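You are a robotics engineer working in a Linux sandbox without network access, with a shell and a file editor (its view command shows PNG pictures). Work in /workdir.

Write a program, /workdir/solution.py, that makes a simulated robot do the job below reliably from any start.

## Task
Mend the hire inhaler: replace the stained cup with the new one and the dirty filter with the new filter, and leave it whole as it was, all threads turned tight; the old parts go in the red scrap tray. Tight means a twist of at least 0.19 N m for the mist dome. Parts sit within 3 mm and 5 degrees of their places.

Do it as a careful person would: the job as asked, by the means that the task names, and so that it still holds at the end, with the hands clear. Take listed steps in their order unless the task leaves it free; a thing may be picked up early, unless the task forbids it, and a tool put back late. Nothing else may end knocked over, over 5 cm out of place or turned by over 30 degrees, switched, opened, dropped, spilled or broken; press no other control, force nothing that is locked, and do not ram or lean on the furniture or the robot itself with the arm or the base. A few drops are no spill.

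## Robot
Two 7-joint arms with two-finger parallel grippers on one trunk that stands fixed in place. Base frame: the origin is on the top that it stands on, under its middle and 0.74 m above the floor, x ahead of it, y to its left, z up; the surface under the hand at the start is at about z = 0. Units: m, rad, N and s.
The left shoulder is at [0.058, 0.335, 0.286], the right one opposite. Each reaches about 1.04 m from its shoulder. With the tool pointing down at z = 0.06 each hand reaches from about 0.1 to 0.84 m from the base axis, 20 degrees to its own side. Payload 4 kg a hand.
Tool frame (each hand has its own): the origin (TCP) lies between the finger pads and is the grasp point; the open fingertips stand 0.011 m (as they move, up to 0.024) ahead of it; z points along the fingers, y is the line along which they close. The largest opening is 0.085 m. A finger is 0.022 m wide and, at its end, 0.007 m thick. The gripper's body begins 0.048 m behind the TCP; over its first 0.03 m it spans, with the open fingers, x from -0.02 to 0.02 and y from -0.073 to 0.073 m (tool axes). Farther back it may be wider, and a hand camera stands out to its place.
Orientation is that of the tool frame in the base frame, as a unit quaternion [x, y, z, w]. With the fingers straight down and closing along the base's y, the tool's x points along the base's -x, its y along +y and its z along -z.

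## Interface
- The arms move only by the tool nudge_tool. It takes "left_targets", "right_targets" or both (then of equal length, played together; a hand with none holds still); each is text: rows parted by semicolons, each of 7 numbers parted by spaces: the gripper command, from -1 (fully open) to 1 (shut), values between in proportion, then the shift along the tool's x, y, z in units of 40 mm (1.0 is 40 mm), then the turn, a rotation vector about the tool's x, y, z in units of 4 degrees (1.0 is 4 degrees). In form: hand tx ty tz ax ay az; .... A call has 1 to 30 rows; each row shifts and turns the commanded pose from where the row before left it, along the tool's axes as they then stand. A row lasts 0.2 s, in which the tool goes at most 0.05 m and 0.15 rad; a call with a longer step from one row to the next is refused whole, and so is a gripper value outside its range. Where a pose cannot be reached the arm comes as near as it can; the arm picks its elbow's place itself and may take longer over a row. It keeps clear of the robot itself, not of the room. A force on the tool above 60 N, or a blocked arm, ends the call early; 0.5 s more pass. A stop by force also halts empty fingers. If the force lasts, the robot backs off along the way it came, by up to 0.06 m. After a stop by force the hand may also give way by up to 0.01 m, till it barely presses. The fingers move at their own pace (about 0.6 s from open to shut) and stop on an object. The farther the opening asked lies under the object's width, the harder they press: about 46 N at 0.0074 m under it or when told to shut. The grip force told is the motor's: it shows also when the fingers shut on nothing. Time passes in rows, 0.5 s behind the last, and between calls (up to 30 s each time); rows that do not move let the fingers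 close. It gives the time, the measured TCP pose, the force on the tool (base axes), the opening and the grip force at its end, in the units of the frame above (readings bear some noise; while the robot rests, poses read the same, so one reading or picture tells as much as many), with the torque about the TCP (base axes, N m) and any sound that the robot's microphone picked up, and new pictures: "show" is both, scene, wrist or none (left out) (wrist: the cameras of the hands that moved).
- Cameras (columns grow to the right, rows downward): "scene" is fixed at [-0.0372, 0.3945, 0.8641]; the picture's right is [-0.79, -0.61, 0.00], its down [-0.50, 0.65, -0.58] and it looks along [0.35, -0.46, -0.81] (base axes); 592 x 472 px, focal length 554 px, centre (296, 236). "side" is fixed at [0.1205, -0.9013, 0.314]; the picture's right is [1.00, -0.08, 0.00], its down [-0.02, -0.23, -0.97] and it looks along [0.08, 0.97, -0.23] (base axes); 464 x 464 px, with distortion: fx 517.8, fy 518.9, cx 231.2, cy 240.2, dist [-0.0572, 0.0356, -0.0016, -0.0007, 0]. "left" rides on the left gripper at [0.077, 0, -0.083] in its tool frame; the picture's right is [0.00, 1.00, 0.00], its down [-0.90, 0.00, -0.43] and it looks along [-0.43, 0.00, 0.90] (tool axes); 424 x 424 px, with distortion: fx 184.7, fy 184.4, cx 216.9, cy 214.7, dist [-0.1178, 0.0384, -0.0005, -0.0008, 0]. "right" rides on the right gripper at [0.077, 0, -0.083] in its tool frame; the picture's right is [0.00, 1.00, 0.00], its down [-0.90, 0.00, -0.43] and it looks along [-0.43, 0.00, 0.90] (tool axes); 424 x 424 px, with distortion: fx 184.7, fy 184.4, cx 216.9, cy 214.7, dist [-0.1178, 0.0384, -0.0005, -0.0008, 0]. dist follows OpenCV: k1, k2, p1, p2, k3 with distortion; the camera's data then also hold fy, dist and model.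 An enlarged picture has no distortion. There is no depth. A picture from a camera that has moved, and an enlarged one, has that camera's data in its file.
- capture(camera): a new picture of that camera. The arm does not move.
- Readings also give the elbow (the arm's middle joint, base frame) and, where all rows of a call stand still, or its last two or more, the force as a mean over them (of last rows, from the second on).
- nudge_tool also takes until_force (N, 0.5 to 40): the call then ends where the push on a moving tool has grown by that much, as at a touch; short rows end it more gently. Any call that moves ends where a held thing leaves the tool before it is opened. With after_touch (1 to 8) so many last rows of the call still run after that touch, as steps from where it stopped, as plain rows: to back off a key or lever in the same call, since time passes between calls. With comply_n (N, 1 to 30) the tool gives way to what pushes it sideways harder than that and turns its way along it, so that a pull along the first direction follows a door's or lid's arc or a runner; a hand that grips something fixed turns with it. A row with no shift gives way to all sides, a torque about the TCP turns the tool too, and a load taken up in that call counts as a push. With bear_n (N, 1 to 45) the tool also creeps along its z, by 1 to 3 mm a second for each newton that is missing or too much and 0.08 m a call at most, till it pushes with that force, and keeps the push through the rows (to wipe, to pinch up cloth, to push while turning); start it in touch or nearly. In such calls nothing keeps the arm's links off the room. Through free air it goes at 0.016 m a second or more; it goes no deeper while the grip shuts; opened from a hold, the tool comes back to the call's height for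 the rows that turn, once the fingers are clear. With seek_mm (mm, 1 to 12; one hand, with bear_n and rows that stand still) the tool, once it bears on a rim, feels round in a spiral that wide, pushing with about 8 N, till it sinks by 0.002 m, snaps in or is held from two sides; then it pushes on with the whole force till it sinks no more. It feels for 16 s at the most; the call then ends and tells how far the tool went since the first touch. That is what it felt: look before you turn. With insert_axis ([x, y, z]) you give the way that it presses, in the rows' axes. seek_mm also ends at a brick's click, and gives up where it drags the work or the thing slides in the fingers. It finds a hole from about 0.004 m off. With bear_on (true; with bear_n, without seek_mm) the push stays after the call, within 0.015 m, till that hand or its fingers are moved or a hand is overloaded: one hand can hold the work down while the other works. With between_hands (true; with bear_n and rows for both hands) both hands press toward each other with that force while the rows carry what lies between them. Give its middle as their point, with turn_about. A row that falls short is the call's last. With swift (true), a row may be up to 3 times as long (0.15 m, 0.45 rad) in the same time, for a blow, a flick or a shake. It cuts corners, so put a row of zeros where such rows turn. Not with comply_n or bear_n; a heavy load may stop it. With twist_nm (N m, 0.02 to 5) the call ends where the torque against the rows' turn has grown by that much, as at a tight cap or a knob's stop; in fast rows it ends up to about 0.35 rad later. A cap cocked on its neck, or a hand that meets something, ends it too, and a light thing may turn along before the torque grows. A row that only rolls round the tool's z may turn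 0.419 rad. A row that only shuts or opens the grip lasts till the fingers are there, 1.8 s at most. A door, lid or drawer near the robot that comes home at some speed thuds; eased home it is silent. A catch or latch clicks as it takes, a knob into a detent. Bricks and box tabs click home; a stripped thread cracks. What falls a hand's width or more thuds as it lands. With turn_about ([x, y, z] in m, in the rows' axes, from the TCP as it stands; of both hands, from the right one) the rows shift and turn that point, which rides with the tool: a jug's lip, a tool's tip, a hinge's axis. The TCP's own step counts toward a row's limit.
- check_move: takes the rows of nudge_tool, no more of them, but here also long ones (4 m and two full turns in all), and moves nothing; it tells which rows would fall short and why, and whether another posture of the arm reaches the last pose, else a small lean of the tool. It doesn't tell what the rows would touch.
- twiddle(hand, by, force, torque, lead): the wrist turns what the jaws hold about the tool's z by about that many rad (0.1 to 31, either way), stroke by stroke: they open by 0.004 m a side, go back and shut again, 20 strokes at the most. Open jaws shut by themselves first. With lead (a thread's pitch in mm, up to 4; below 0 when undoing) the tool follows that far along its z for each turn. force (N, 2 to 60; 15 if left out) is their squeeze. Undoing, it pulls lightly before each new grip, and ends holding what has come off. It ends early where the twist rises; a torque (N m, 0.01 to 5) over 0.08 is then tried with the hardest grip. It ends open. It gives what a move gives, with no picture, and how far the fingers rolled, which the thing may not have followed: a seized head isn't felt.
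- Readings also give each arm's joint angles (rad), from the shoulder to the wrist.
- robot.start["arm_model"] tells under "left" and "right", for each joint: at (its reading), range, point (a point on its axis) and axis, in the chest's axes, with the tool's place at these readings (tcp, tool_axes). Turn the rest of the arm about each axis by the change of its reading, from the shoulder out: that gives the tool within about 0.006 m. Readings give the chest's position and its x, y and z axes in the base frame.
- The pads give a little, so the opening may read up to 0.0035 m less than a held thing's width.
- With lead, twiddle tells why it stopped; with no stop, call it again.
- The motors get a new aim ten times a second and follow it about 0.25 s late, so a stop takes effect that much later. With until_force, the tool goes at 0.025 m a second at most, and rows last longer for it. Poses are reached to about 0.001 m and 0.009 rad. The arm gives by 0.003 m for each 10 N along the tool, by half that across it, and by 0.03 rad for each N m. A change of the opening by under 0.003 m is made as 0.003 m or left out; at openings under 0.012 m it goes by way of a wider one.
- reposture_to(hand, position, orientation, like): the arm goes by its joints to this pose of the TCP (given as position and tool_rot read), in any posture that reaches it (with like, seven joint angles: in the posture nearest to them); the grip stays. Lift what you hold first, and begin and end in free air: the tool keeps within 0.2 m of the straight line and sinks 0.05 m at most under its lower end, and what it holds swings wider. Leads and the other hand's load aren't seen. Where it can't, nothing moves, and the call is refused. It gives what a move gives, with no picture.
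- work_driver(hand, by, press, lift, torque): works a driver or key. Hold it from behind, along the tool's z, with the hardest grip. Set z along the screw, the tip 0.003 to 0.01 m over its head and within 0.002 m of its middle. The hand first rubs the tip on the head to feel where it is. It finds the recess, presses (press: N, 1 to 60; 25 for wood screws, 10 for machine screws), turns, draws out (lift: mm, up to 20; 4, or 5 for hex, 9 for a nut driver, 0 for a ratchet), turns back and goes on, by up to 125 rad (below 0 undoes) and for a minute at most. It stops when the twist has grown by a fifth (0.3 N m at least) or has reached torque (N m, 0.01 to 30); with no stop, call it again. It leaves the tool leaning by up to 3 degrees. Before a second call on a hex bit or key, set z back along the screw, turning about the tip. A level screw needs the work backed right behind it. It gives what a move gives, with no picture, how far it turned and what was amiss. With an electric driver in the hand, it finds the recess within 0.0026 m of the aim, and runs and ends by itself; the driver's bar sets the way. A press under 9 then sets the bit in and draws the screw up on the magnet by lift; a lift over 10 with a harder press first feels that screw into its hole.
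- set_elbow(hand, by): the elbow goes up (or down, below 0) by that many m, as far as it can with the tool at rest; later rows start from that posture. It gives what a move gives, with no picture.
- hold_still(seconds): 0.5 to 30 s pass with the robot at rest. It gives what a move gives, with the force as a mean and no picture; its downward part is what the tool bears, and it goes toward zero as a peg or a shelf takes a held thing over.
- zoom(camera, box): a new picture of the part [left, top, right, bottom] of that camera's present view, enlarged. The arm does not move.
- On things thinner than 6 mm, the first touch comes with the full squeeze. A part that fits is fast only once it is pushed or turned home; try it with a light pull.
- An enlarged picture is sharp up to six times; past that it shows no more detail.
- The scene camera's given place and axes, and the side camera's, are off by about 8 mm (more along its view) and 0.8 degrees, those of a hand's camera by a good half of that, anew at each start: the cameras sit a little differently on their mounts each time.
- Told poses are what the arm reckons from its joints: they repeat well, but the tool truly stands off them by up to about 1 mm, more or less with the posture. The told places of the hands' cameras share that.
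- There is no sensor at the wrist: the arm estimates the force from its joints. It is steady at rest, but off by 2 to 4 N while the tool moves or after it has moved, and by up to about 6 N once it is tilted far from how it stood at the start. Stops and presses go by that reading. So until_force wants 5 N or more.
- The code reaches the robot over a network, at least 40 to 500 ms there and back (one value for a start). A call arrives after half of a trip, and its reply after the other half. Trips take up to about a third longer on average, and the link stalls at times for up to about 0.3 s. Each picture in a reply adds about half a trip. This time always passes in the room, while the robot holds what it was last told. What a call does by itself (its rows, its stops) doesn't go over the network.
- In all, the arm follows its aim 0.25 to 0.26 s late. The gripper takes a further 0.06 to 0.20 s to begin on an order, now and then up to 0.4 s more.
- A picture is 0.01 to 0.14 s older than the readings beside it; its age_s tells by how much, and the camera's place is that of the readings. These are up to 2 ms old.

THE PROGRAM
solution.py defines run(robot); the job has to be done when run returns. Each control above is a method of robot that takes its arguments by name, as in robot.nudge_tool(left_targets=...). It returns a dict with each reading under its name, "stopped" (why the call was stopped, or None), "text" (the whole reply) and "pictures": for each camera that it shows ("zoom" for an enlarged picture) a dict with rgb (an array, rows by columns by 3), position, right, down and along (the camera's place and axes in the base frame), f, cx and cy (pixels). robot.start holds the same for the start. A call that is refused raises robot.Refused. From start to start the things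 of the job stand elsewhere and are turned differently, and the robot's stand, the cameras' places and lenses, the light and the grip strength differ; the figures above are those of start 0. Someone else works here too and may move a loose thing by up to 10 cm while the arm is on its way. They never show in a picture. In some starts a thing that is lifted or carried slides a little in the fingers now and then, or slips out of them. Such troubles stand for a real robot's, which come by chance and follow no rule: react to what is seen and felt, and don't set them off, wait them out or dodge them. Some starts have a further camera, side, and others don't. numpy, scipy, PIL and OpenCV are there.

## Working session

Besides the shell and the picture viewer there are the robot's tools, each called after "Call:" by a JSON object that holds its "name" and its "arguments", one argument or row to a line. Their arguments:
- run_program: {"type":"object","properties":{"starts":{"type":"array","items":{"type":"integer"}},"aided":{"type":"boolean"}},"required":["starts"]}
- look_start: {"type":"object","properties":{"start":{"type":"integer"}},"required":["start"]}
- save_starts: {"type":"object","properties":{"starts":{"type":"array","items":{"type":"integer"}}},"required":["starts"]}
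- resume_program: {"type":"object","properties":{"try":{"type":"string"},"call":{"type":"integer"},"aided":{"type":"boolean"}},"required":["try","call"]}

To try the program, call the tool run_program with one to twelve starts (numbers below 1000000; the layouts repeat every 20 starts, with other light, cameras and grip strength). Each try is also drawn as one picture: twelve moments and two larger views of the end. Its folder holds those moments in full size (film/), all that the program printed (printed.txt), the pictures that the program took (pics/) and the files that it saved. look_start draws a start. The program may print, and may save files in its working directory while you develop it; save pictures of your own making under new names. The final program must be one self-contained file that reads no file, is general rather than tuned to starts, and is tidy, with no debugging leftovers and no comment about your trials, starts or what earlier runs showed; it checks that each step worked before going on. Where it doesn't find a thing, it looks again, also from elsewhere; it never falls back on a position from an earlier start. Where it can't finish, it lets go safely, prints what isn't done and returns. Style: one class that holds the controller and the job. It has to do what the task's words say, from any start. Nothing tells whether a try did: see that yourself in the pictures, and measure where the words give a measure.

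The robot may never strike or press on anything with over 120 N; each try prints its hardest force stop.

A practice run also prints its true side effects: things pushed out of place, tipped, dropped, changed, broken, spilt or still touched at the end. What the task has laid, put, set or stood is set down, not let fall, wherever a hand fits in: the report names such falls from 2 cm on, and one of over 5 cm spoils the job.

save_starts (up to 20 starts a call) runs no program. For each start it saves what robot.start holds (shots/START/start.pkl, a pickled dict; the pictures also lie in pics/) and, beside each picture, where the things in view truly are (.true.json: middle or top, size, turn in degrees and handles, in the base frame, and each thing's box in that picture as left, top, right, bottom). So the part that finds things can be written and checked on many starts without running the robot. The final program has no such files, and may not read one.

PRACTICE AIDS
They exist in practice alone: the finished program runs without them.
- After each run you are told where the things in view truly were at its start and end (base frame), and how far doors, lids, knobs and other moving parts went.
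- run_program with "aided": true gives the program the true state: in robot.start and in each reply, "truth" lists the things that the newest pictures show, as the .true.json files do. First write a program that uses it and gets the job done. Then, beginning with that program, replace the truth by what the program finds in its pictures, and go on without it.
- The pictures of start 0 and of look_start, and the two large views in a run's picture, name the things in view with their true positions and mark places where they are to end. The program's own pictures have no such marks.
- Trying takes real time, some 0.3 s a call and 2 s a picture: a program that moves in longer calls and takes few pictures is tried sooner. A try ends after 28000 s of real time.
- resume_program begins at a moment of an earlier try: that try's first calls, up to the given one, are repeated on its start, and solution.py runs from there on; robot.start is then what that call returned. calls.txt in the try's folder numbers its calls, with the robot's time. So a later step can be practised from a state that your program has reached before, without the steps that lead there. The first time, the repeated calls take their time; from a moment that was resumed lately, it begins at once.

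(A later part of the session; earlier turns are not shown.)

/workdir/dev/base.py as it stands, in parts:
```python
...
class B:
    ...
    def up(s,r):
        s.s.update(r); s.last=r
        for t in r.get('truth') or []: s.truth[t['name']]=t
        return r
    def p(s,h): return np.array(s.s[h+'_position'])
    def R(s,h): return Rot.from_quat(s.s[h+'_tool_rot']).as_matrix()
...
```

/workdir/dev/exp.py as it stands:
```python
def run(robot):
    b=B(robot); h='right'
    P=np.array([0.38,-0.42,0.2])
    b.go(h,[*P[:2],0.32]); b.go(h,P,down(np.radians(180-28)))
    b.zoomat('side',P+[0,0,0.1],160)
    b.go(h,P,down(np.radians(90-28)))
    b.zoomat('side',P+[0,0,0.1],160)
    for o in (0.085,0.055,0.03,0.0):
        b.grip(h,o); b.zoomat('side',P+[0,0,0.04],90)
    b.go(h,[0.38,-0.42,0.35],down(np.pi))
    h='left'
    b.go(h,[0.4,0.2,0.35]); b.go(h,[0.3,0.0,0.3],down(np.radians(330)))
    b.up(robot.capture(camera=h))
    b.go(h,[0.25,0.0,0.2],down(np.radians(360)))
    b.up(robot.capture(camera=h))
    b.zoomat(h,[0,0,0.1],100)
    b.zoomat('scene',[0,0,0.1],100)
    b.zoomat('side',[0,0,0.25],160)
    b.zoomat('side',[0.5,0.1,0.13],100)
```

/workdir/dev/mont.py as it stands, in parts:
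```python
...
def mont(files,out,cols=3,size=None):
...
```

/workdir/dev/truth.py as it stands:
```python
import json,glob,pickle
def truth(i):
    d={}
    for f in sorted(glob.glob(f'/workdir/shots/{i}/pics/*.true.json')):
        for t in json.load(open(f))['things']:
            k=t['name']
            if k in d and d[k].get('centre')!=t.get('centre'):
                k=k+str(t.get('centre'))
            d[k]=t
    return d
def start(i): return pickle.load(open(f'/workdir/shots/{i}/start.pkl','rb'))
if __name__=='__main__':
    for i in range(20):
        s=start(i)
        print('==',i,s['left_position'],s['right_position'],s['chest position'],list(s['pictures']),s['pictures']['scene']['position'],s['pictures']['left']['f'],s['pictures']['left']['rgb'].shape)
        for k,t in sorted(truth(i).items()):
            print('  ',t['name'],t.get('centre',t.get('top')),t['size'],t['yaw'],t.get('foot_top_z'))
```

Call:
{"name": "run_program", "arguments": {
  "starts": [0],
  "aided": true
}}

```text
start 0: the program crashed; ended at 4 s after 4 calls; force stops 0; side effects: none; picture: runs/008_start0/film.png
truly, at the start (base frame, m): new cup middle [0.133, 0.054, 0.019], turned 51.0 degrees; new filter middle [0.28, 0.274, 0.014], turned -17.0 degrees; mist dome middle [0.312, 0.062, 0.09], turned -80.0 degrees; mouthpiece middle [0.312, 0.062, 0.126], turned -80.0 degrees; filter cap middle [0.331, -0.041, 0.071], turned -80.0 degrees; stained cup middle [0.312, 0.062, 0.071], turned -80.0 degrees; red scrap tray top [0.246, -0.308, 0.004], turned -49.0 degrees; leaflet middle [0.513, 0.137, 0.133], turned -88.0 degrees; sea salt spray box middle [0.524, 0.475, 0.075], turned -84.0 degrees; hire inhaler middle [0.315, 0.017, 0.037], turned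 -80.0 degrees; sea salt spray box middle [0.503, 0.558, 0.075], turned -77.0 degrees; scrap tray middle [0.246, -0.308, 0.014], turned -49.0 degrees; wash bottle middle [0.66, -0.38, 0.105], turned -105.0 degrees
truly, at the end (base frame, m): new cup middle [0.133, 0.054, 0.019], turned 51.0 degrees; new filter middle [0.28, 0.274, 0.014], turned -17.0 degrees; mist dome middle [0.312, 0.062, 0.09], turned -80.0 degrees; mouthpiece middle [0.312, 0.062, 0.126], turned -80.0 degrees; filter cap middle [0.331, -0.041, 0.071], turned -80.0 degrees; stained cup middle [0.312, 0.062, 0.071], turned -80.0 degrees; red scrap tray top [0.246, -0.308, 0.004], turned -49.0 degrees; leaflet middle [0.513, 0.137, 0.133], turned -88.0 degrees; scrap tray middle [0.246, -0.308, 0.014], turned -49.0 degrees; wash bottle middle [0.66, -0.38, 0.105], turned -105.0 degrees; sea salt spray box middle [0.524, 0.475, 0.075], turned -84.0 degrees; hire inhaler middle [0.315, 0.017, 0.037], turned -80.0 degrees; sea salt spray box middle [0.503, 0.558, 0.075], turned -77.0 degrees
go             t=2.7 r p=[ 0.3794 -0.4206  0.3206] yaw=-179.8 z=[0.002 0.006] F=[1.5, 0.7, 2.8] T=[-0.15, 0.38, -0.06] o=0.0853 gf=0.0 q=[-1.388, 0.312, -1.414, 1.723, 0.309, 1.377, 3.065] stop=None ["right joints allow a turn about the tool's z of: [6.283, -0.873]"]
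go             t=4.2 r p=[ 0.379  -0.4202  0.1992] yaw=151.7 z=[-0.002  -0.0078] F=[0.5, -0.4, 3.1] T=[0.12, 0.03, 0.02] o=0.0853 gf=0.0 q=[-1.103, 0.38, -1.079, 2.002, 0.412, 0.997, 2.47] stop=None ["right joints allow a turn about the tool's z of: [6.109, -1.571]"]
Traceback (most recent call last):
  File "solution.py", line 63, in run
    b.zoomat('side',P+[0,0,0.1],160)
    ~~~~~~~~^^^^^^^^^^^^^^^^^^^^^^^^
  File "solution.py", line 55, in zoomat
    return s.up(s.r.zoom(camera=c,box=[int(u-half),int(v-half),int(u+half),int(v+half)]))
                ~~~~~~~~^^^^^^^^^^^^^^^^^^^^^^^^^^^^^^^^^^^^^^^^^^^^^^^^^^^^^^^^^^^^^^^^
Refused: -25 is not a number from 0 to 464
```

View /workdir/pics/sides.png

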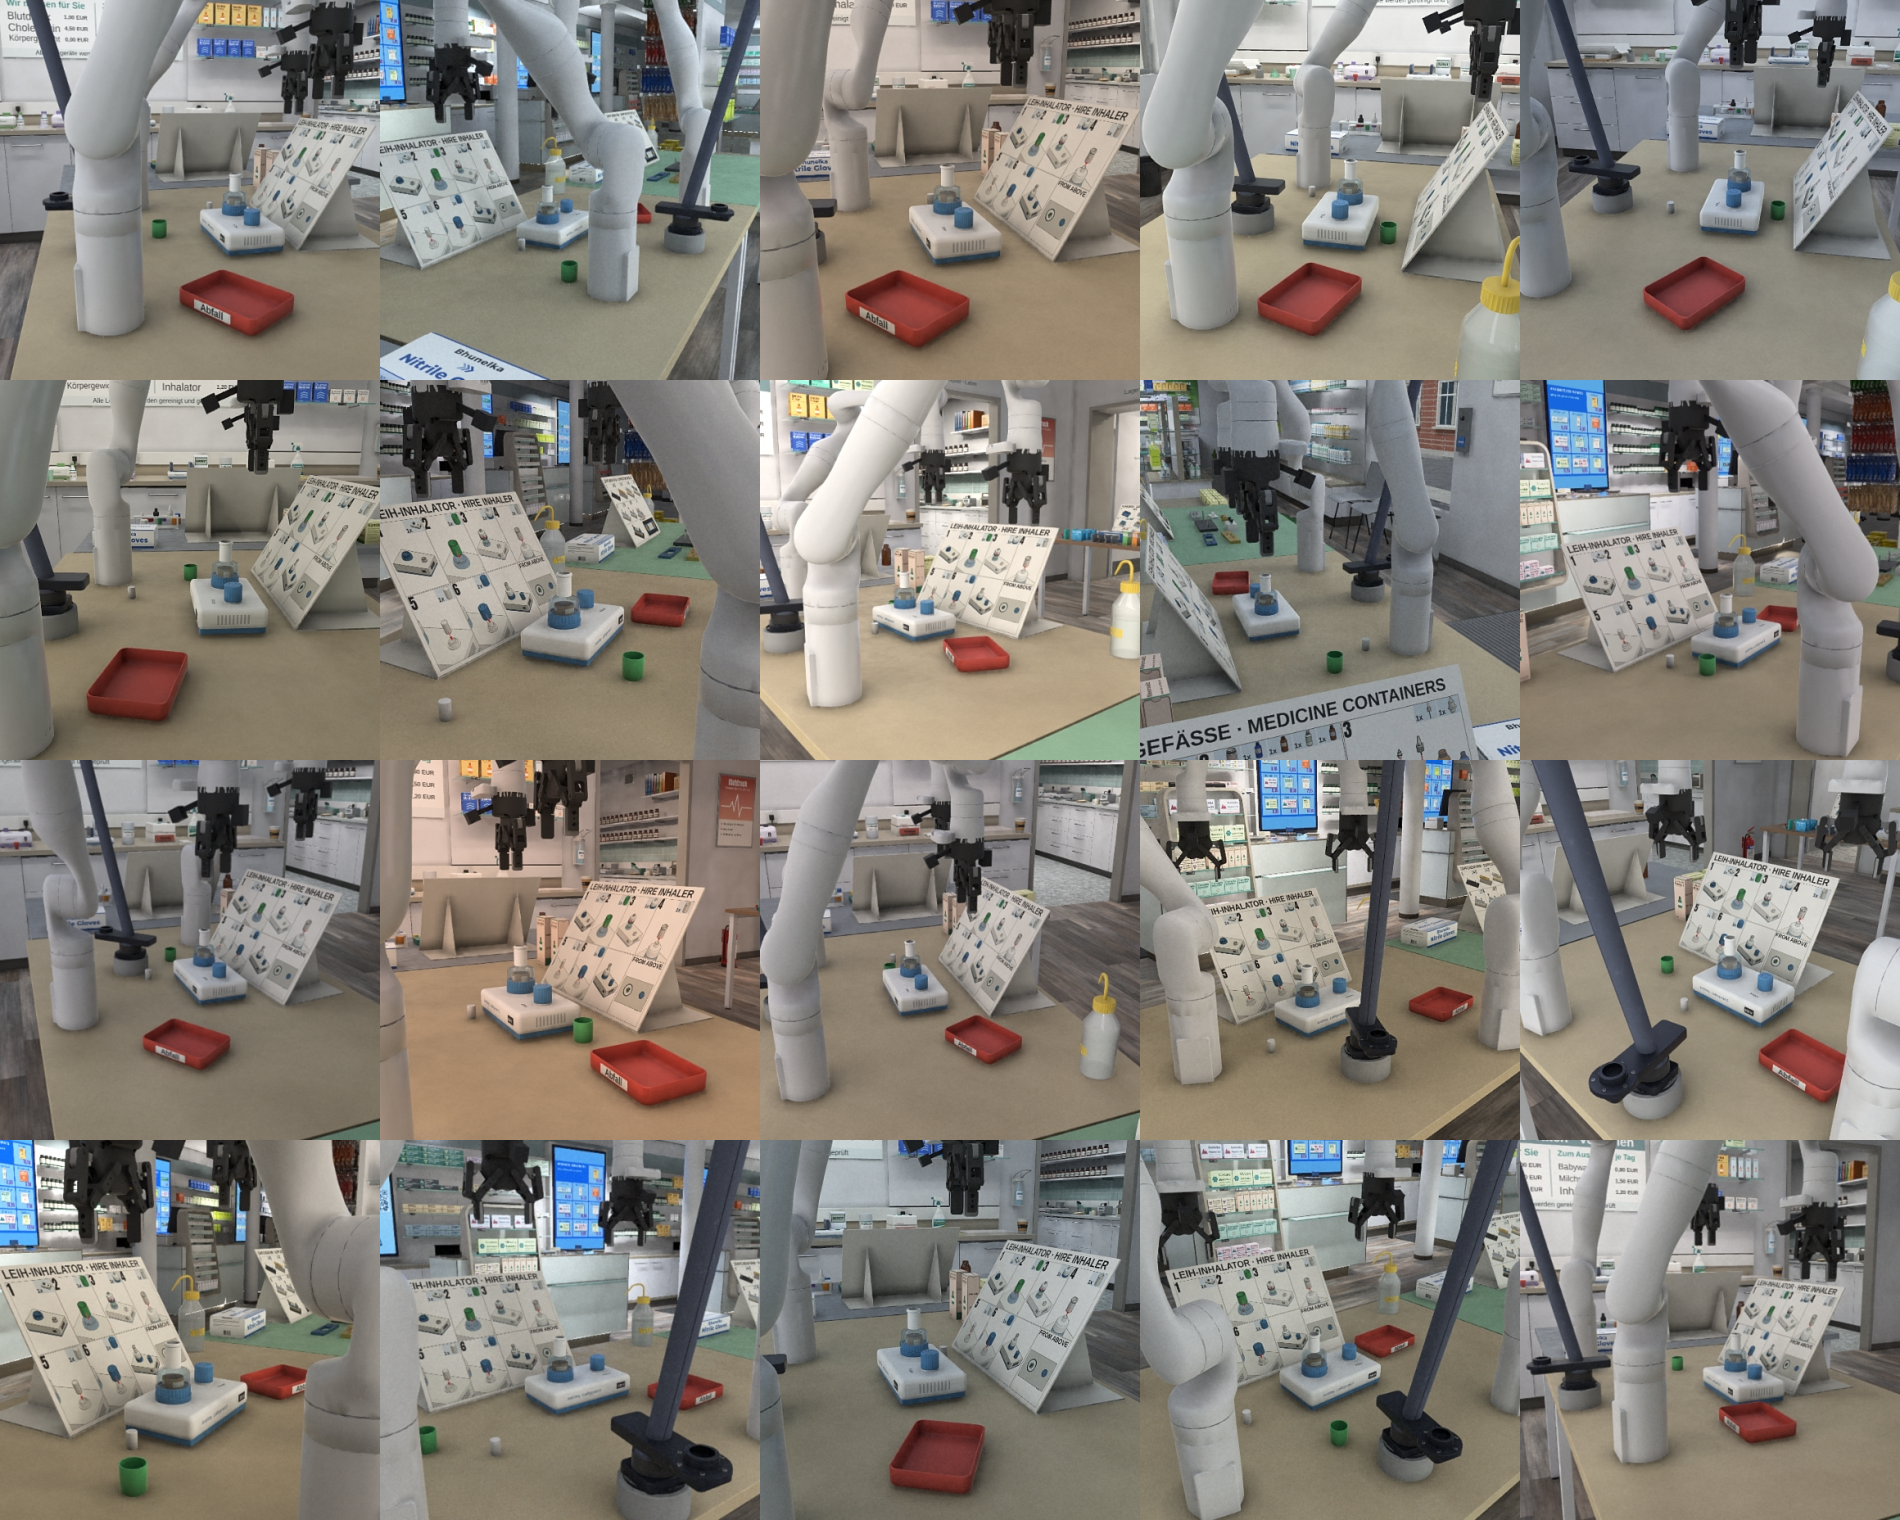

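```bash
cd /workdir; python3 - <<'E'
s=open('dev/base.py').read()
s=s.replace("        return s.up(s.r.zoom(","        H,W=s.cams[c]['rgb'].shape[:2]; u=min(max(u,half),W-half); v=min(max(v,half),H-half)\n        return s.up(s.r.zoom(")
open('dev/base.py','w').write(s)
s=open('dev/exp.py').read()
s=s.replace("P=np.array([0.38,-0.42,0.2])","P=np.array([0.3,-0.22,0.12])").replace("180-28","180-14.8").replace("90-28","90-14.8")
open('dev/exp.py','w').write(s)
E
cat dev/base.py dev/exp.py > solution.py
```

```text
(no output)
```

Call:
{"name": "run_program", "arguments": {
  "starts": [0],
  "aided": true
}}

```text
start 0: the program ran to its end; ended at 25 s after 26 calls; force stops 0; side effects: none; picture: runs/009_start0/film.png
truly, at the start (base frame, m): new cup middle [0.133, 0.054, 0.019], turned 51.0 degrees; new filter middle [0.28, 0.274, 0.014], turned -17.0 degrees; mist dome middle [0.312, 0.062, 0.09], turned -80.0 degrees; mouthpiece middle [0.312, 0.062, 0.126], turned -80.0 degrees; filter cap middle [0.331, -0.041, 0.071], turned -80.0 degrees; stained cup middle [0.312, 0.062, 0.071], turned -80.0 degrees; red scrap tray top [0.246, -0.308, 0.004], turned -49.0 degrees; leaflet middle [0.513, 0.137, 0.133], turned -88.0 degrees; sea salt spray box middle [0.524, 0.475, 0.075], turned -84.0 degrees; hire inhaler middle [0.315, 0.017, 0.037], turned -80.0 degrees; sea salt spray box middle [0.503, 0.558, 0.075], turned -77.0 degrees; scrap tray middle [0.246, -0.308, 0.014], turned -49.0 degrees; wash bottle middle [0.66, -0.38, 0.105], turned -105.0 degrees
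truly, at the end (base frame, m): new cup middle [0.133, 0.054, 0.019], turned 51.0 degrees; new filter middle [0.28, 0.274, 0.014], turned -17.0 degrees; mist dome middle [0.312, 0.062, 0.09], turned -80.0 degrees; mouthpiece middle [0.312, 0.062, 0.126], turned -80.0 degrees; filter cap middle [0.331, -0.041, 0.071], turned -80.0 degrees; stained cup middle [0.312, 0.062, 0.071], turned -80.0 degrees; red scrap tray top [0.246, -0.308, 0.004], turned -49.0 degrees; hire inhaler middle [0.315, 0.017, 0.037], turned -80.0 degrees; leaflet middle [0.513, 0.137, 0.133], turned -88.0 degrees; scrap tray middle [0.246, -0.308, 0.014], turned -49.0 degrees; wash bottle middle [0.66, -0.38, 0.105], turned -105.0 degrees
323, 0.29, 0.6, 2.14] stop=None ["right joints allow a turn about the tool's z of: [6.283, -2.269]"]
go             t=6.6 r p=[ 0.2998 -0.2206  0.1194] yaw=75.0 z=[0.0032 0.0024] F=[0.4, -0.8, 2.1] T=[0.11, 0.03, -0.03] o=0.0853 gf=0.1 q=[0.239, 0.239, -0.215, 2.347, 0.094, 0.557, 0.782] stop=None ["right joints allow a turn about the tool's z of: [5.585, -3.84]"]
grip           t=7.7 r p=[ 0.2998 -0.2206  0.1194] yaw=75.2 z=[0.0032 0.0024] F=[0.2, -0.9, 2.2] T=[0.13, 0.01, -0.03] o=0.0853 gf=0.1 q=[0.239, 0.239, -0.215, 2.347, 0.094, 0.557, 0.784] stop=None ["right joints allow a turn about the tool's z of: [5.585, -3.84]"]
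grip           t=9.2 r p=[ 0.2998 -0.2205  0.1194] yaw=75.2 z=[ 0.0093 -0.0055] F=[0.5, -0.1, 2.2] T=[-0.03, -0.08, -0.11] o=0.0552 gf=0.0 q=[0.253, 0.237, -0.209, 2.349, 0.108, 0.555, 0.763] stop=None ["right joints allow a turn about the tool's z of: [5.585, -3.84]"]
grip           t=10.8 r p=[ 0.2998 -0.2205  0.1194] yaw=74.7 z=[ 0.0108 -0.0043] F=[-0.1, 0.0, 2.4] T=[-0.04, -0.16, -0.01] o=0.0304 gf=0.0 q=[0.255, 0.237, -0.208, 2.349, 0.108, 0.555, 0.756] stop=None ["right joints allow a turn about the tool's z of: [5.585, -3.84]"]
grip           t=12.1 r p=[ 0.2998 -0.2205  0.1194] yaw=74.7 z=[ 0.0108 -0.0043] F=[0.0, 0.3, 2.5] T=[-0.07, -0.15, -0.02] o=0.0 gf=33.5 q=[0.255, 0.237, -0.208, 2.349, 0.108, 0.555, 0.756] stop=None ["right joints allow a turn about the tool's z of: [5.585, -3.84]"]
go             t=16.5 r p=[ 0.3812 -0.421   0.3496] yaw=-179.7 z=[-0.006  0.004] F=[2.1, 0.0, 0.7] T=[-0.01, 0.27, -0.03] o=0.0 gf=33.1 q=[-1.395, 0.323, -1.461, 1.634, 0.318, 1.48, 3.054] stop=None ["right joints allow a turn about the tool's z of: [6.283, -0.698]"]
go             t=17.6 l p=[0.399  0.2002 0.3502] yaw=180.0 z=[0.006 0.002] F=[1.3, -0.5, 0.9] T=[0.31, 0.4, 0.0] o=0.0853 gf=0.0 q=[-0.527, 0.283, -1.164, 1.567, 0.265, 1.459, 2.491] stop=None ["left joints allow a turn about the tool's z of: [1.396, -5.76]"]
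go             t=22.1 l p=[ 0.3004 -0.0004  0.3004] yaw=-30.1 z=[-0.0039  0.001 ] F=[1.1, 0.4, 0.4] T=[0.13, 0.42, 0.06] o=0.0853 gf=0.0 q=[0.485, 0.316, -0.616, 1.567, 0.185, 1.323, -0.599] stop=None ["left joints allow a turn about the tool's z of: [4.538, -2.618]"]
go             t=23.8 l p=[0.2498 0.0001 0.2001] yaw=-0.1 z=[-0.002  0.   ] F=[1.1, -0.9, 0.7] T=[0.27, 0.3, 0.18] o=0.0853 gf=0.0 q=[0.663, 0.34, -0.496, 1.866, 0.19, 0.983, -1.241] stop=None ["left joints allow a turn about the tool's z of: [5.411, -2.094]"]
```

```bash
cd /workdir; ls runs/009_start0/pics/*.png | tr '\n' ' '; head -3 runs/009_start0/printed.txt | cut -c1-100
cat > dev/rect.py <<'E'
import json,cv2,numpy as np
def loadcam(f):
    c={k:(np.array(v) if isinstance(v,list) else v) for k,v in json.load(open(f.replace('.png','.json'))).items()}
    c['rgb']=cv2.imread(f)[:,:,::-1].copy(); return c
def proj(c,P):
    d=P-c['position']; z=d@c['along']; x=d@c['right']/z; y=d@c['down']/z
    if 'dist' in c:
        k1,k2,p1,p2,k3=c['dist']; r2=x*x+y*y; k=1+k1*r2+k2*r2*r2
        x,y=x*k+2*p1*x*y+p2*(r2+2*x*x),y*k+p1*(r2+2*y*y)+2*p2*x*y
    return np.stack([c['cx']+c['f']*x,c['cy']+c.get('fy',c['f'])*y],-1)
def rect(c,O,U,V,ur,vr,s=2000,step=0.02):
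    u=np.arange(ur[0],ur[1],1/s); v=np.arange(vr[0],vr[1],1/s)
    P=np.array(O)+u[None,:,None]*np.array(U)+v[:,None,None]*np.array(V)
    m=proj(c,P).astype(np.float32)-0.5
    im=cv2.remap(c['rgb'],m[...,0],m[...,1],cv2.INTER_CUBIC)[:,:,::-1]
    im=(255*(im/255.)**0.6).astype(np.uint8).copy()
    for a in np.arange(np.ceil(ur[0]/step)*step,ur[1],step):
        x=int((a-ur[0])*s); im[::3,x]=(0,255,255); cv2.putText(im,f'{a*1000:.0f}',(x+1,10),0,0.35,(0,0,255),1)
    for a in np.arange(np.ceil(vr[0]/step)*step,vr[1],step):
        y=min(int((a-vr[0])*s),im.shape[0]-1); im[y,::3]=(0,255,255); cv2.putText(im,f'{a*1000:.0f}',(1,y-1),0,0.35,(0,0,255),1)
    return im
E
python3 - <<'E'
import sys,glob; sys.path.insert(0,'dev')
from rect import *; from mont import mont
fs=sorted(glob.glob('runs/009_start0/pics/*zoom.png'))
a=np.radians(-14.8); U=[np.cos(a),np.sin(a),0]
ims=[rect(loadcam(f),[0.3,-0.2205,0.1194],U,[0,0,-1],(-0.13,0.11),(-0.27,0.05)) for f in fs[:6]]
mont(ims,'pics/m1.png',3)
mont(sorted(glob.glob('runs/009_start0/pics/*left.png'))[1:3]+fs[6:],'pics/m2.png',3)
E
```

```text
runs/009_start0/pics/000_left.png runs/009_start0/pics/000_right.png runs/009_start0/pics/000_scene.png runs/009_start0/pics/000_side.png runs/009_start0/pics/003_side.png runs/009_start0/pics/004_zoom.png runs/009_start0/pics/007_zoom.png runs/009_start0/pics/009_zoom.png runs/009_start0/pics/011_zoom.png runs/009_start0/pics/013_zoom.png runs/009_start0/pics/016_zoom.png runs/009_start0/pics/021_left.png runs/009_start0/pics/024_left.png runs/009_start0/pics/025_left.png runs/009_start0/pics/026_zoom.png runs/009_start0/pics/027_scene.png runs/009_start0/pics/028_zoom.png runs/009_start0/pics/029_zoom.png runs/009_start0/pics/030_zoom.png go             t=1.6 r p=[ 0.2998 -0.2198  0.3203]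 yaw=-179.9 z=[0.002 0.002] F=[1.8, 1.0, 2.2] T=[-
go             t=3.4 r p=[ 0.3    -0.2201  0.12  ] yaw=165.4 z=[-0.0104 -0.0027] F=[1.0, -2.1, 1.8] 
go             t=6.6 r p=[ 0.2998 -0.2206  0.1194] yaw=75.0 z=[0.0032 0.0024] F=[0.4, -0.8, 2.1] T=[
```

View /workdir/pics/m1.png

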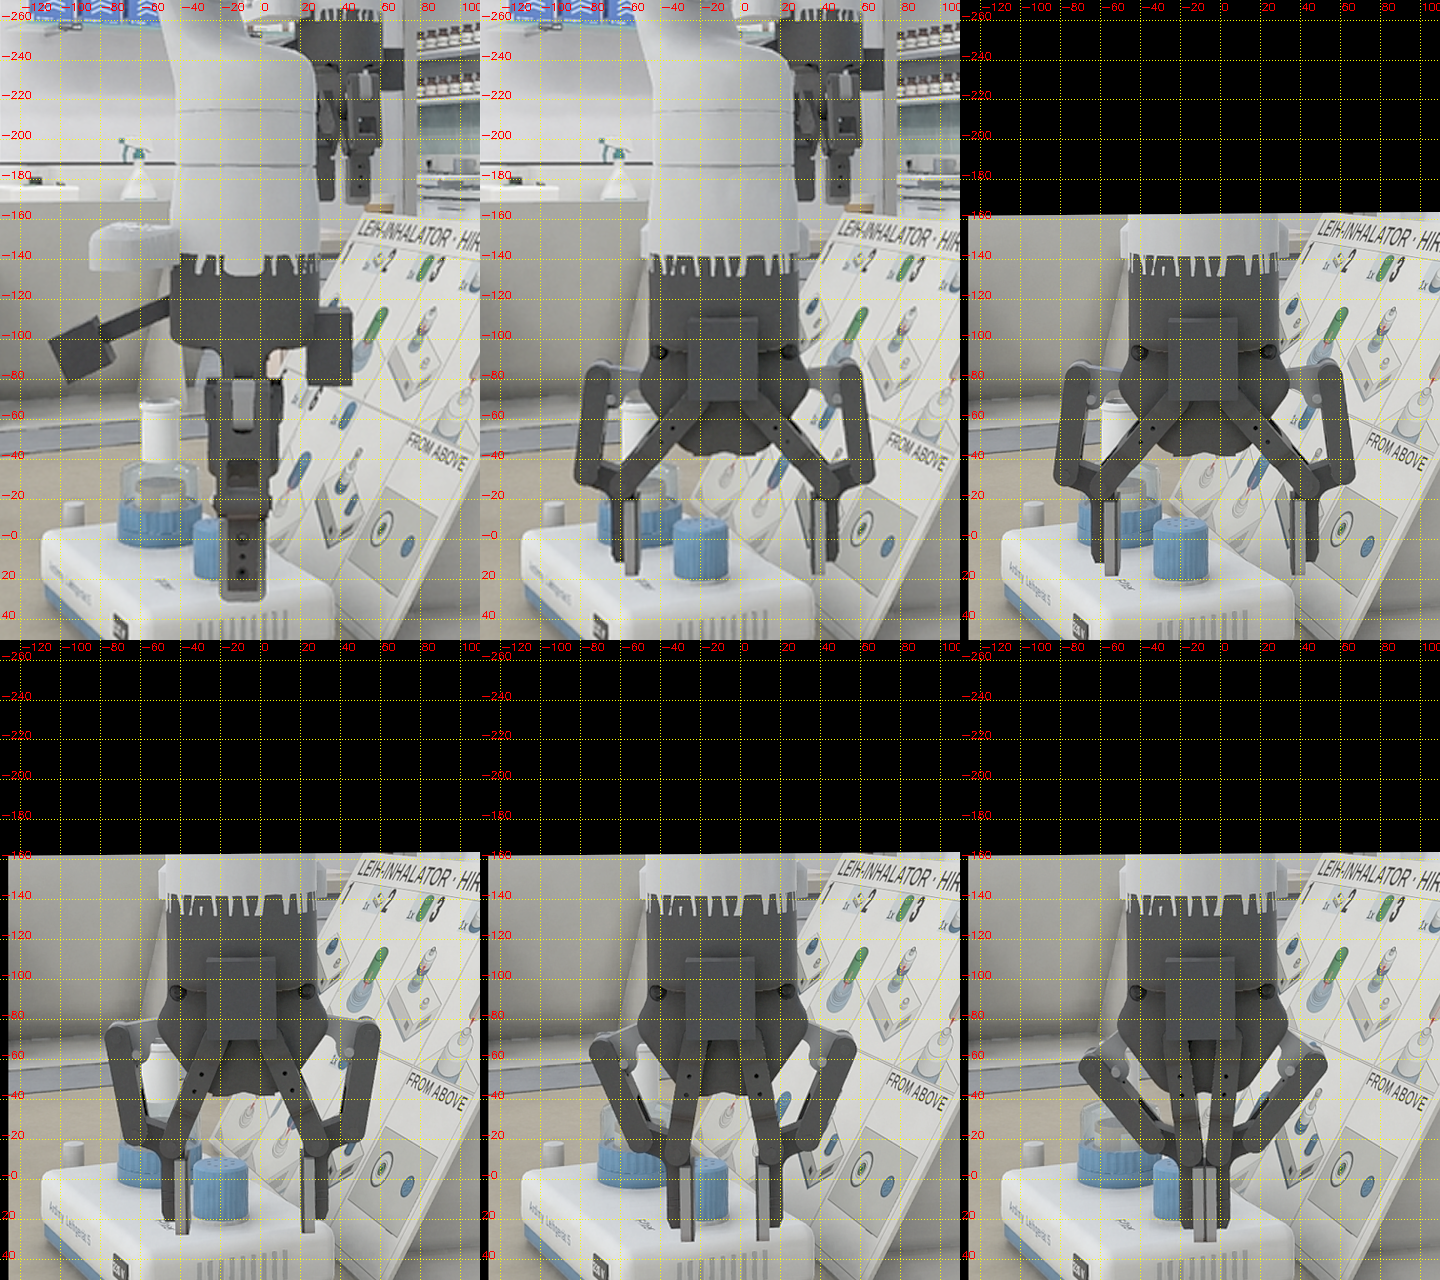

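View /workdir/pics/m2.png

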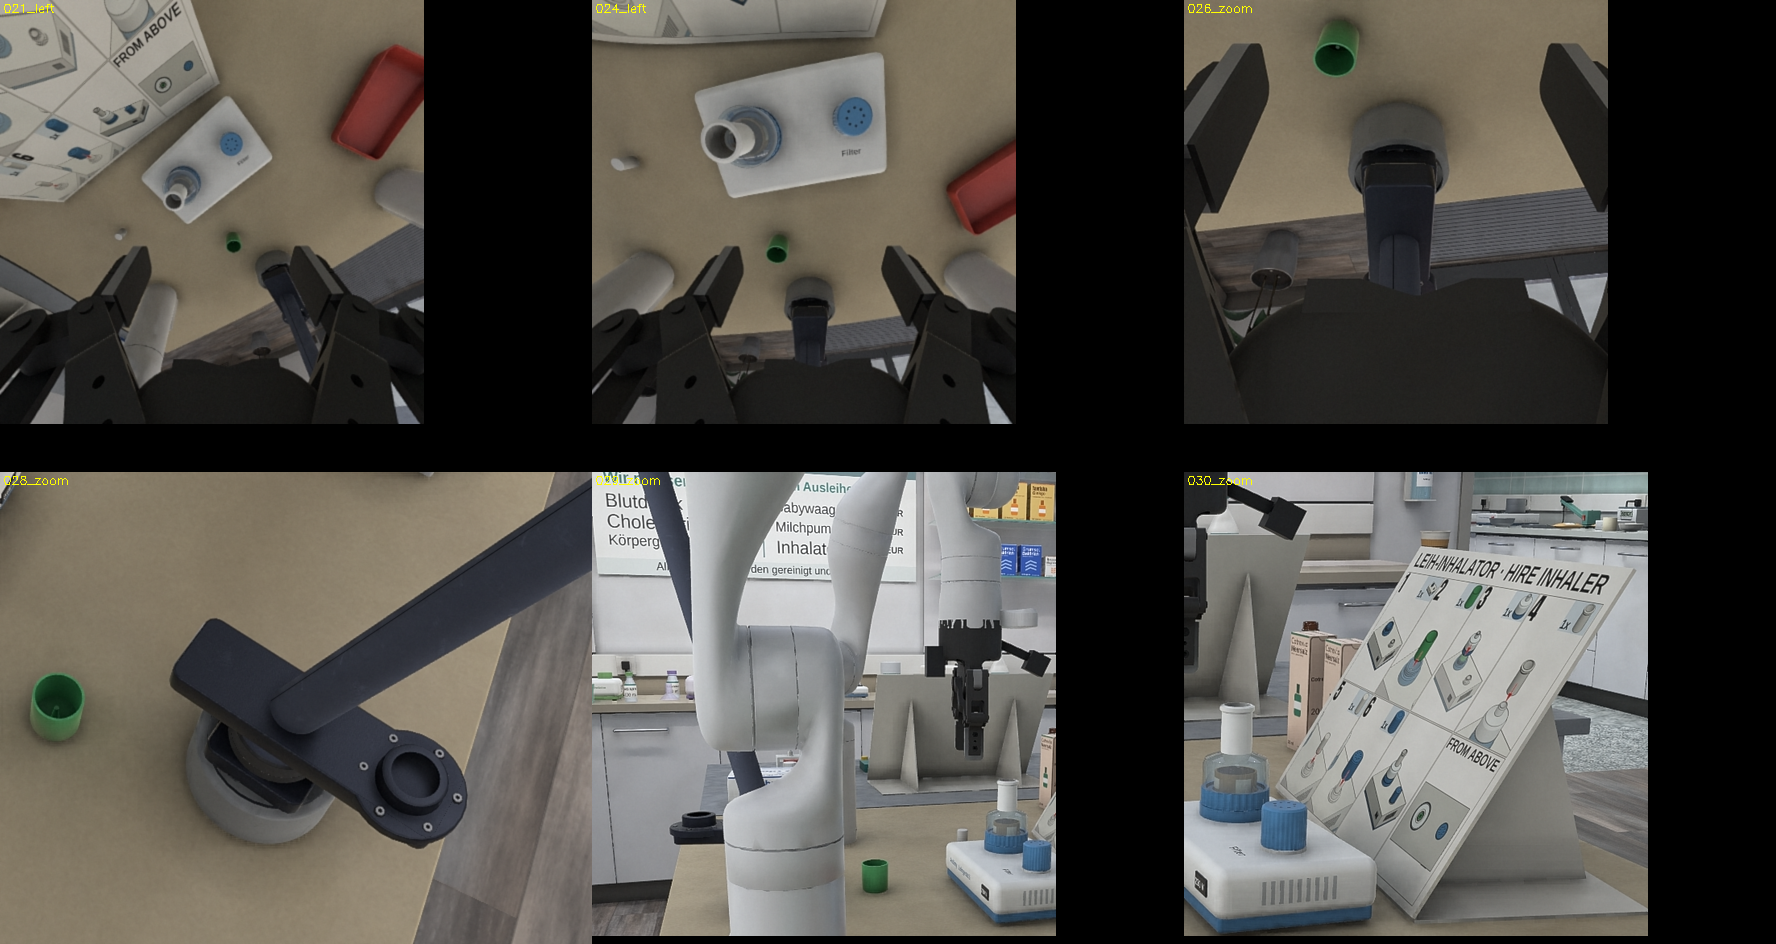

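```bash
cd /workdir; python3 - <<'E'
import sys; sys.path.insert(0,'dev')
from rect import *; from mont import mont; from truth import *
ims=[]
for i in (4,3,1):
    ims.append(rect(start(i)['pictures']['side'],[0,0,0],[1,0,0],[0,0,-1],(-0.16,0.1),(-0.3,0.04),s=1700))
c=loadcam('runs/009_start0/pics/028_zoom.png')
ims.append(rect(c,[0,0,0.11],[1,0,0],[0,-1,0],(-0.16,0.1),(-0.1,0.1),s=1700))
mont(ims,'pics/m1.png',4)
E
```

```text
(no output)
```

View /workdir/pics/m1.png

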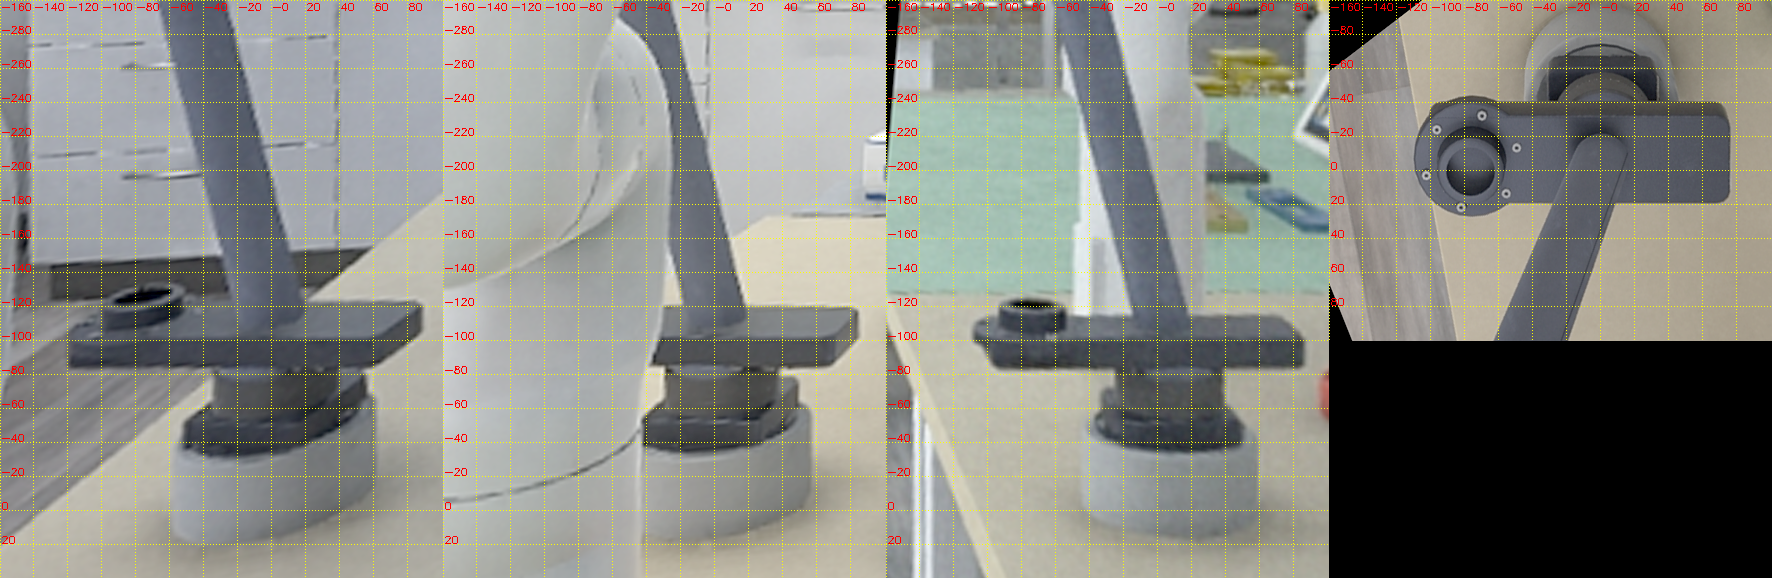

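```bash
cd /workdir; mkdir -p src; cat > src/a_geometry.py <<'E'
from types import SimpleNamespace as Record

import cv2
import numpy as np
from scipy import ndimage
from scipy.optimize import least_squares
from scipy.spatial.transform import Rotation

HANDS = ("left", "right")
OTHER = {"left": "right", "right": "left"}
SIDE = {"left": 1.0, "right": -1.0}
UP = np.array([0.0, 0.0, 1.0])

# The robot's build.
SHOULDER = {hand: np.array([0.06, 0.33 * SIDE[hand], 0.286]) for hand in HANDS}
UPPER_ARM, FOREARM, WRIST_TO_TCP = 0.421, 0.314, 0.3095
WIDEST = 0.085

# The inhaler's build. Its own x axis runs from the dome to the filter cap.
BODY_HALF = np.array([0.105, 0.065, 0.025])
BODY_TOP = 0.05
WELL_AT = np.array([-0.045, 0.005, 0.0])
SOCKET_AT = np.array([0.060, 0.005, 0.0])
NECK_TOP, SOCKET_TOP = 0.074, 0.062
TRAY_HALF = np.array([0.075, 0.055, 0.014])
TRAY_FLOOR = 0.004
LEAFLET_HALF_WIDTH, LEAFLET_LENGTH, LEAFLET_DEPTH = 0.21, 0.30, 0.193
LEAFLET_LEAN = np.radians(28.0)


def wrap(angle):
    return (angle + np.pi) % (2 * np.pi) - np.pi


def length(vectors):
    return np.linalg.norm(vectors, axis=-1)


def unit(vectors):
    return vectors / np.maximum(length(vectors), 1e-9)[..., None]


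def dot(a, b):
    return np.sum(a * b, axis=-1)


def heading(yaw):
    return np.stack([np.cos(yaw), np.sin(yaw), np.zeros_like(yaw)], -1)


def to_local(frame, points):
    return (points - frame.at) @ Rotation.from_euler("z", frame.yaw).as_matrix()


def to_base(frame, points):
    return frame.at + points @ Rotation.from_euler("z", frame.yaw).as_matrix().T


def tool_axes(yaw, lean):
    """Tool axes (as columns) with the camera on the side `yaw` and the wrist leaning to that side."""
    yaw, lean = np.broadcast_arrays(np.asarray(yaw, float), np.asarray(lean, float))
    sin, cos = np.sin(lean)[..., None], np.cos(lean)[..., None]
    x, z = cos * heading(yaw) - sin * UP, -sin * heading(yaw) - cos * UP
    return np.stack([x, np.cross(z, x), z], -1)


def yaw_and_lean(axes):
    yaw = np.arctan2(axes[0, 1], -axes[1, 1])
    return yaw, np.arctan2(-axes[:, 2] @ heading(yaw), -axes[2, 2])


def tip_reach(opening):
    """How far the fingertips stand ahead of the TCP."""
    return np.interp(opening, [0.0, 0.017, 0.035, 0.055, 0.07, WIDEST], [0.024, 0.0243, 0.0232, 0.0202, 0.0164, 0.011])


def hand_balls(opening):
    """The hand as balls in the tool frame: rows of x, y, z and radius."""
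    half, tip = opening / 2, tip_reach(opening)
    balls = [(0, 0, z, 0.042) for z in (-0.125, -0.15, -0.175, -0.2, -0.225)]
    balls += [(0, 0, z, 0.056) for z in (-0.27, -0.31)]
    balls += [(0.081, 0, -0.1, 0.022), (0.052, 0, -0.118, 0.014), (-0.042, 0, -0.095, 0.021), (-0.042, 0, -0.11, 0.021)]
    balls += [(0.06, y, -0.152, 0.021) for y in (-0.03, 0, 0.03)]
    balls += [(0, 0, -0.066, 0.018)]
    for side in (-1, 1):
        balls += [(0, side * 0.026, -0.08, 0.02), (0, side * (0.008 + half / 2), (tip - 0.115) / 2, 0.006)]
        balls += [(x, side * (half + 0.0035), tip - 0.0035, 0.0035) for x in (-0.008, 0, 0.008)]
        balls += [(x, side * (half + 0.007), tip - back, 0.007) for x in (-0.005, 0.005) for back in (0.012, 0.022, 0.032)]
        low, high = np.array([half + 0.024, tip - 0.051]), np.array([0.054 + 0.25 * half, -0.062 - 0.6 * half])
        for y, z in ((half + 0.01, tip - 0.045), low, (low + high) / 2, high):
            balls += [(x, side * y, z, 0.01) for x in (-0.009, 0.009)]
    return np.array(balls)


def elbow_up(hand, tcp, axes):
    """The arm's posture with the elbow on top, for one pose or many, and how much room its joints have left."""
    wrist = tcp - WRIST_TO_TCP * axes[..., 2]
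    span = wrist - SHOULDER[hand]
    reach = np.clip(length(span), 0.12, UPPER_ARM + FOREARM - 1e-4)
    bearing = np.arctan2(span[..., 1], span[..., 0])
    shoulder = np.arctan2(length(span[..., :2]), span[..., 2]) - np.arccos(
        (UPPER_ARM ** 2 + reach ** 2 - FOREARM ** 2) / (2 * UPPER_ARM * reach))
    bend = np.arccos((reach ** 2 - UPPER_ARM ** 2 - FOREARM ** 2) / (2 * UPPER_ARM * FOREARM))
    out, across = heading(bearing), heading(bearing + np.pi / 2)
    elbow = SHOULDER[hand] + UPPER_ARM * (np.sin(shoulder)[..., None] * out + np.cos(shoulder)[..., None] * UP)
    forearm = unit(wrist - elbow)
    hinge = unit(np.cross(forearm, axes[..., 2]))
    twist = np.arctan2(dot(np.cross(across, hinge), forearm), dot(across, hinge))
    flex = np.arccos(np.clip(dot(forearm, axes[..., 2]), -1, 1))
    roll = np.arctan2(-dot(hinge, axes[..., 0]), -dot(hinge, axes[..., 1]))
    side = SIDE[hand]
    joints = np.stack([-side * bearing, shoulder, 0 * bend, bend, side * twist, flex, side * roll], -1)
    room = np.min([(length(span) - 0.25) * 5, (0.728 - length(span)) * 5, 1.98 - flex, (2.85 - abs(roll)) / 2,
                   (1.9 - abs(twist)) / 2, 2.4 - abs(bearing)], axis=0)
    return Record(joints=joints, room=room, elbow=elbow, wrist=wrist, bearing=bearing)


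def box_gap(points, half):
    beyond = np.abs(points) - half
    return length(np.maximum(beyond, 0)) + np.minimum(beyond.max(-1), 0)


def cylinder_gap(points, foot, axis, radius, low, high):
    along = (points - foot) @ axis
    out = length(points - foot - along[..., None] * axis)
    return box_gap(np.stack([out, along - (low + high) / 2], -1), np.array([radius, (high - low) / 2]))


def rod_gap(points, start, end, radius):
    share = np.clip((points - start) @ (end - start) / dot(end - start, end - start), 0, 1)
    return length(points - start - share[..., None] * (end - start)) - radius


def trunk_gap(points):
    """Distance to the fixed parts of the robot: the post with its plate, and the feet of the arms."""
    gaps = [cylinder_gap(points, np.zeros(3), UP, 0.048, 0, 0.09),
            box_gap(points - [-0.022, 0, 0.099], np.array([0.098, 0.028, 0.01])),
            rod_gap(points, np.array([0, 0, 0.1]), np.array([-0.24, 0, 1.0]), 0.025)]
    return np.min(gaps + [cylinder_gap(points, SHOULDER[hand], UP, 0.052, -0.3, 0.0) for hand in HANDS], axis=0)
E
python3 - <<'E'
exec(open('src/a_geometry.py').read())
import sys; sys.path.insert(0,'dev')
from truth import *
np.set_printoptions(precision=3,suppress=True)
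M=start(0)['arm_model']
def fk(h,q):
    m=M[h]; p=np.array(m['tcp']); R=np.array(m['tool_axes']).T
    for i in range(6,-1,-1):
        r=Rotation.from_rotvec(np.array(m['axis'][i])*(q[i]-m['at'][i])).as_matrix(); c=np.array(m['point'][i])
        p=c+r@(p-c); R=r@R
    return p+[0,0,0.2858],R
for h in HANDS:
  for yaw,lean in ((0.3,0),(1.5,0.4),(-2,-0.3)):
    a=elbow_up(h,np.array([0.35,0.02,0.08]),tool_axes(yaw,lean)); p,R=fk(h,a.joints)
    print(h,a.joints,a.room,p,np.array(yaw_and_lean(R)))
E
```

```text
left [ 0.819  0.583  0.     1.898  0.     0.661 -1.119] 0.8656404203621522 [0.349 0.019 0.079] [0.3 0. ]
left [ 0.566  0.539  0.     2.149 -0.965  0.43  -1.182] 0.46749252993536083 [0.35  0.019 0.079] [1.5 0.4]
left [ 0.605  0.574  0.     1.995 -0.55   0.59   1.858] 0.4959227000914217 [0.349 0.019 0.079] [-2.  -0.3]
right [ 0.879  0.63   0.     1.794 -0.     0.717 -0.579] 0.95 [0.349 0.021 0.079] [0.3 0. ]
right [1.005 0.846 0.    1.416 0.197 1.242 0.397] 0.7382584457922776 [0.349 0.021 0.079] [1.5 0.4]
right [ 0.923  0.804  0.     1.467  0.07   1.165 -2.96 ] -0.05488026768591214 [0.349 0.021 0.079] [-2.  -0.3]
```

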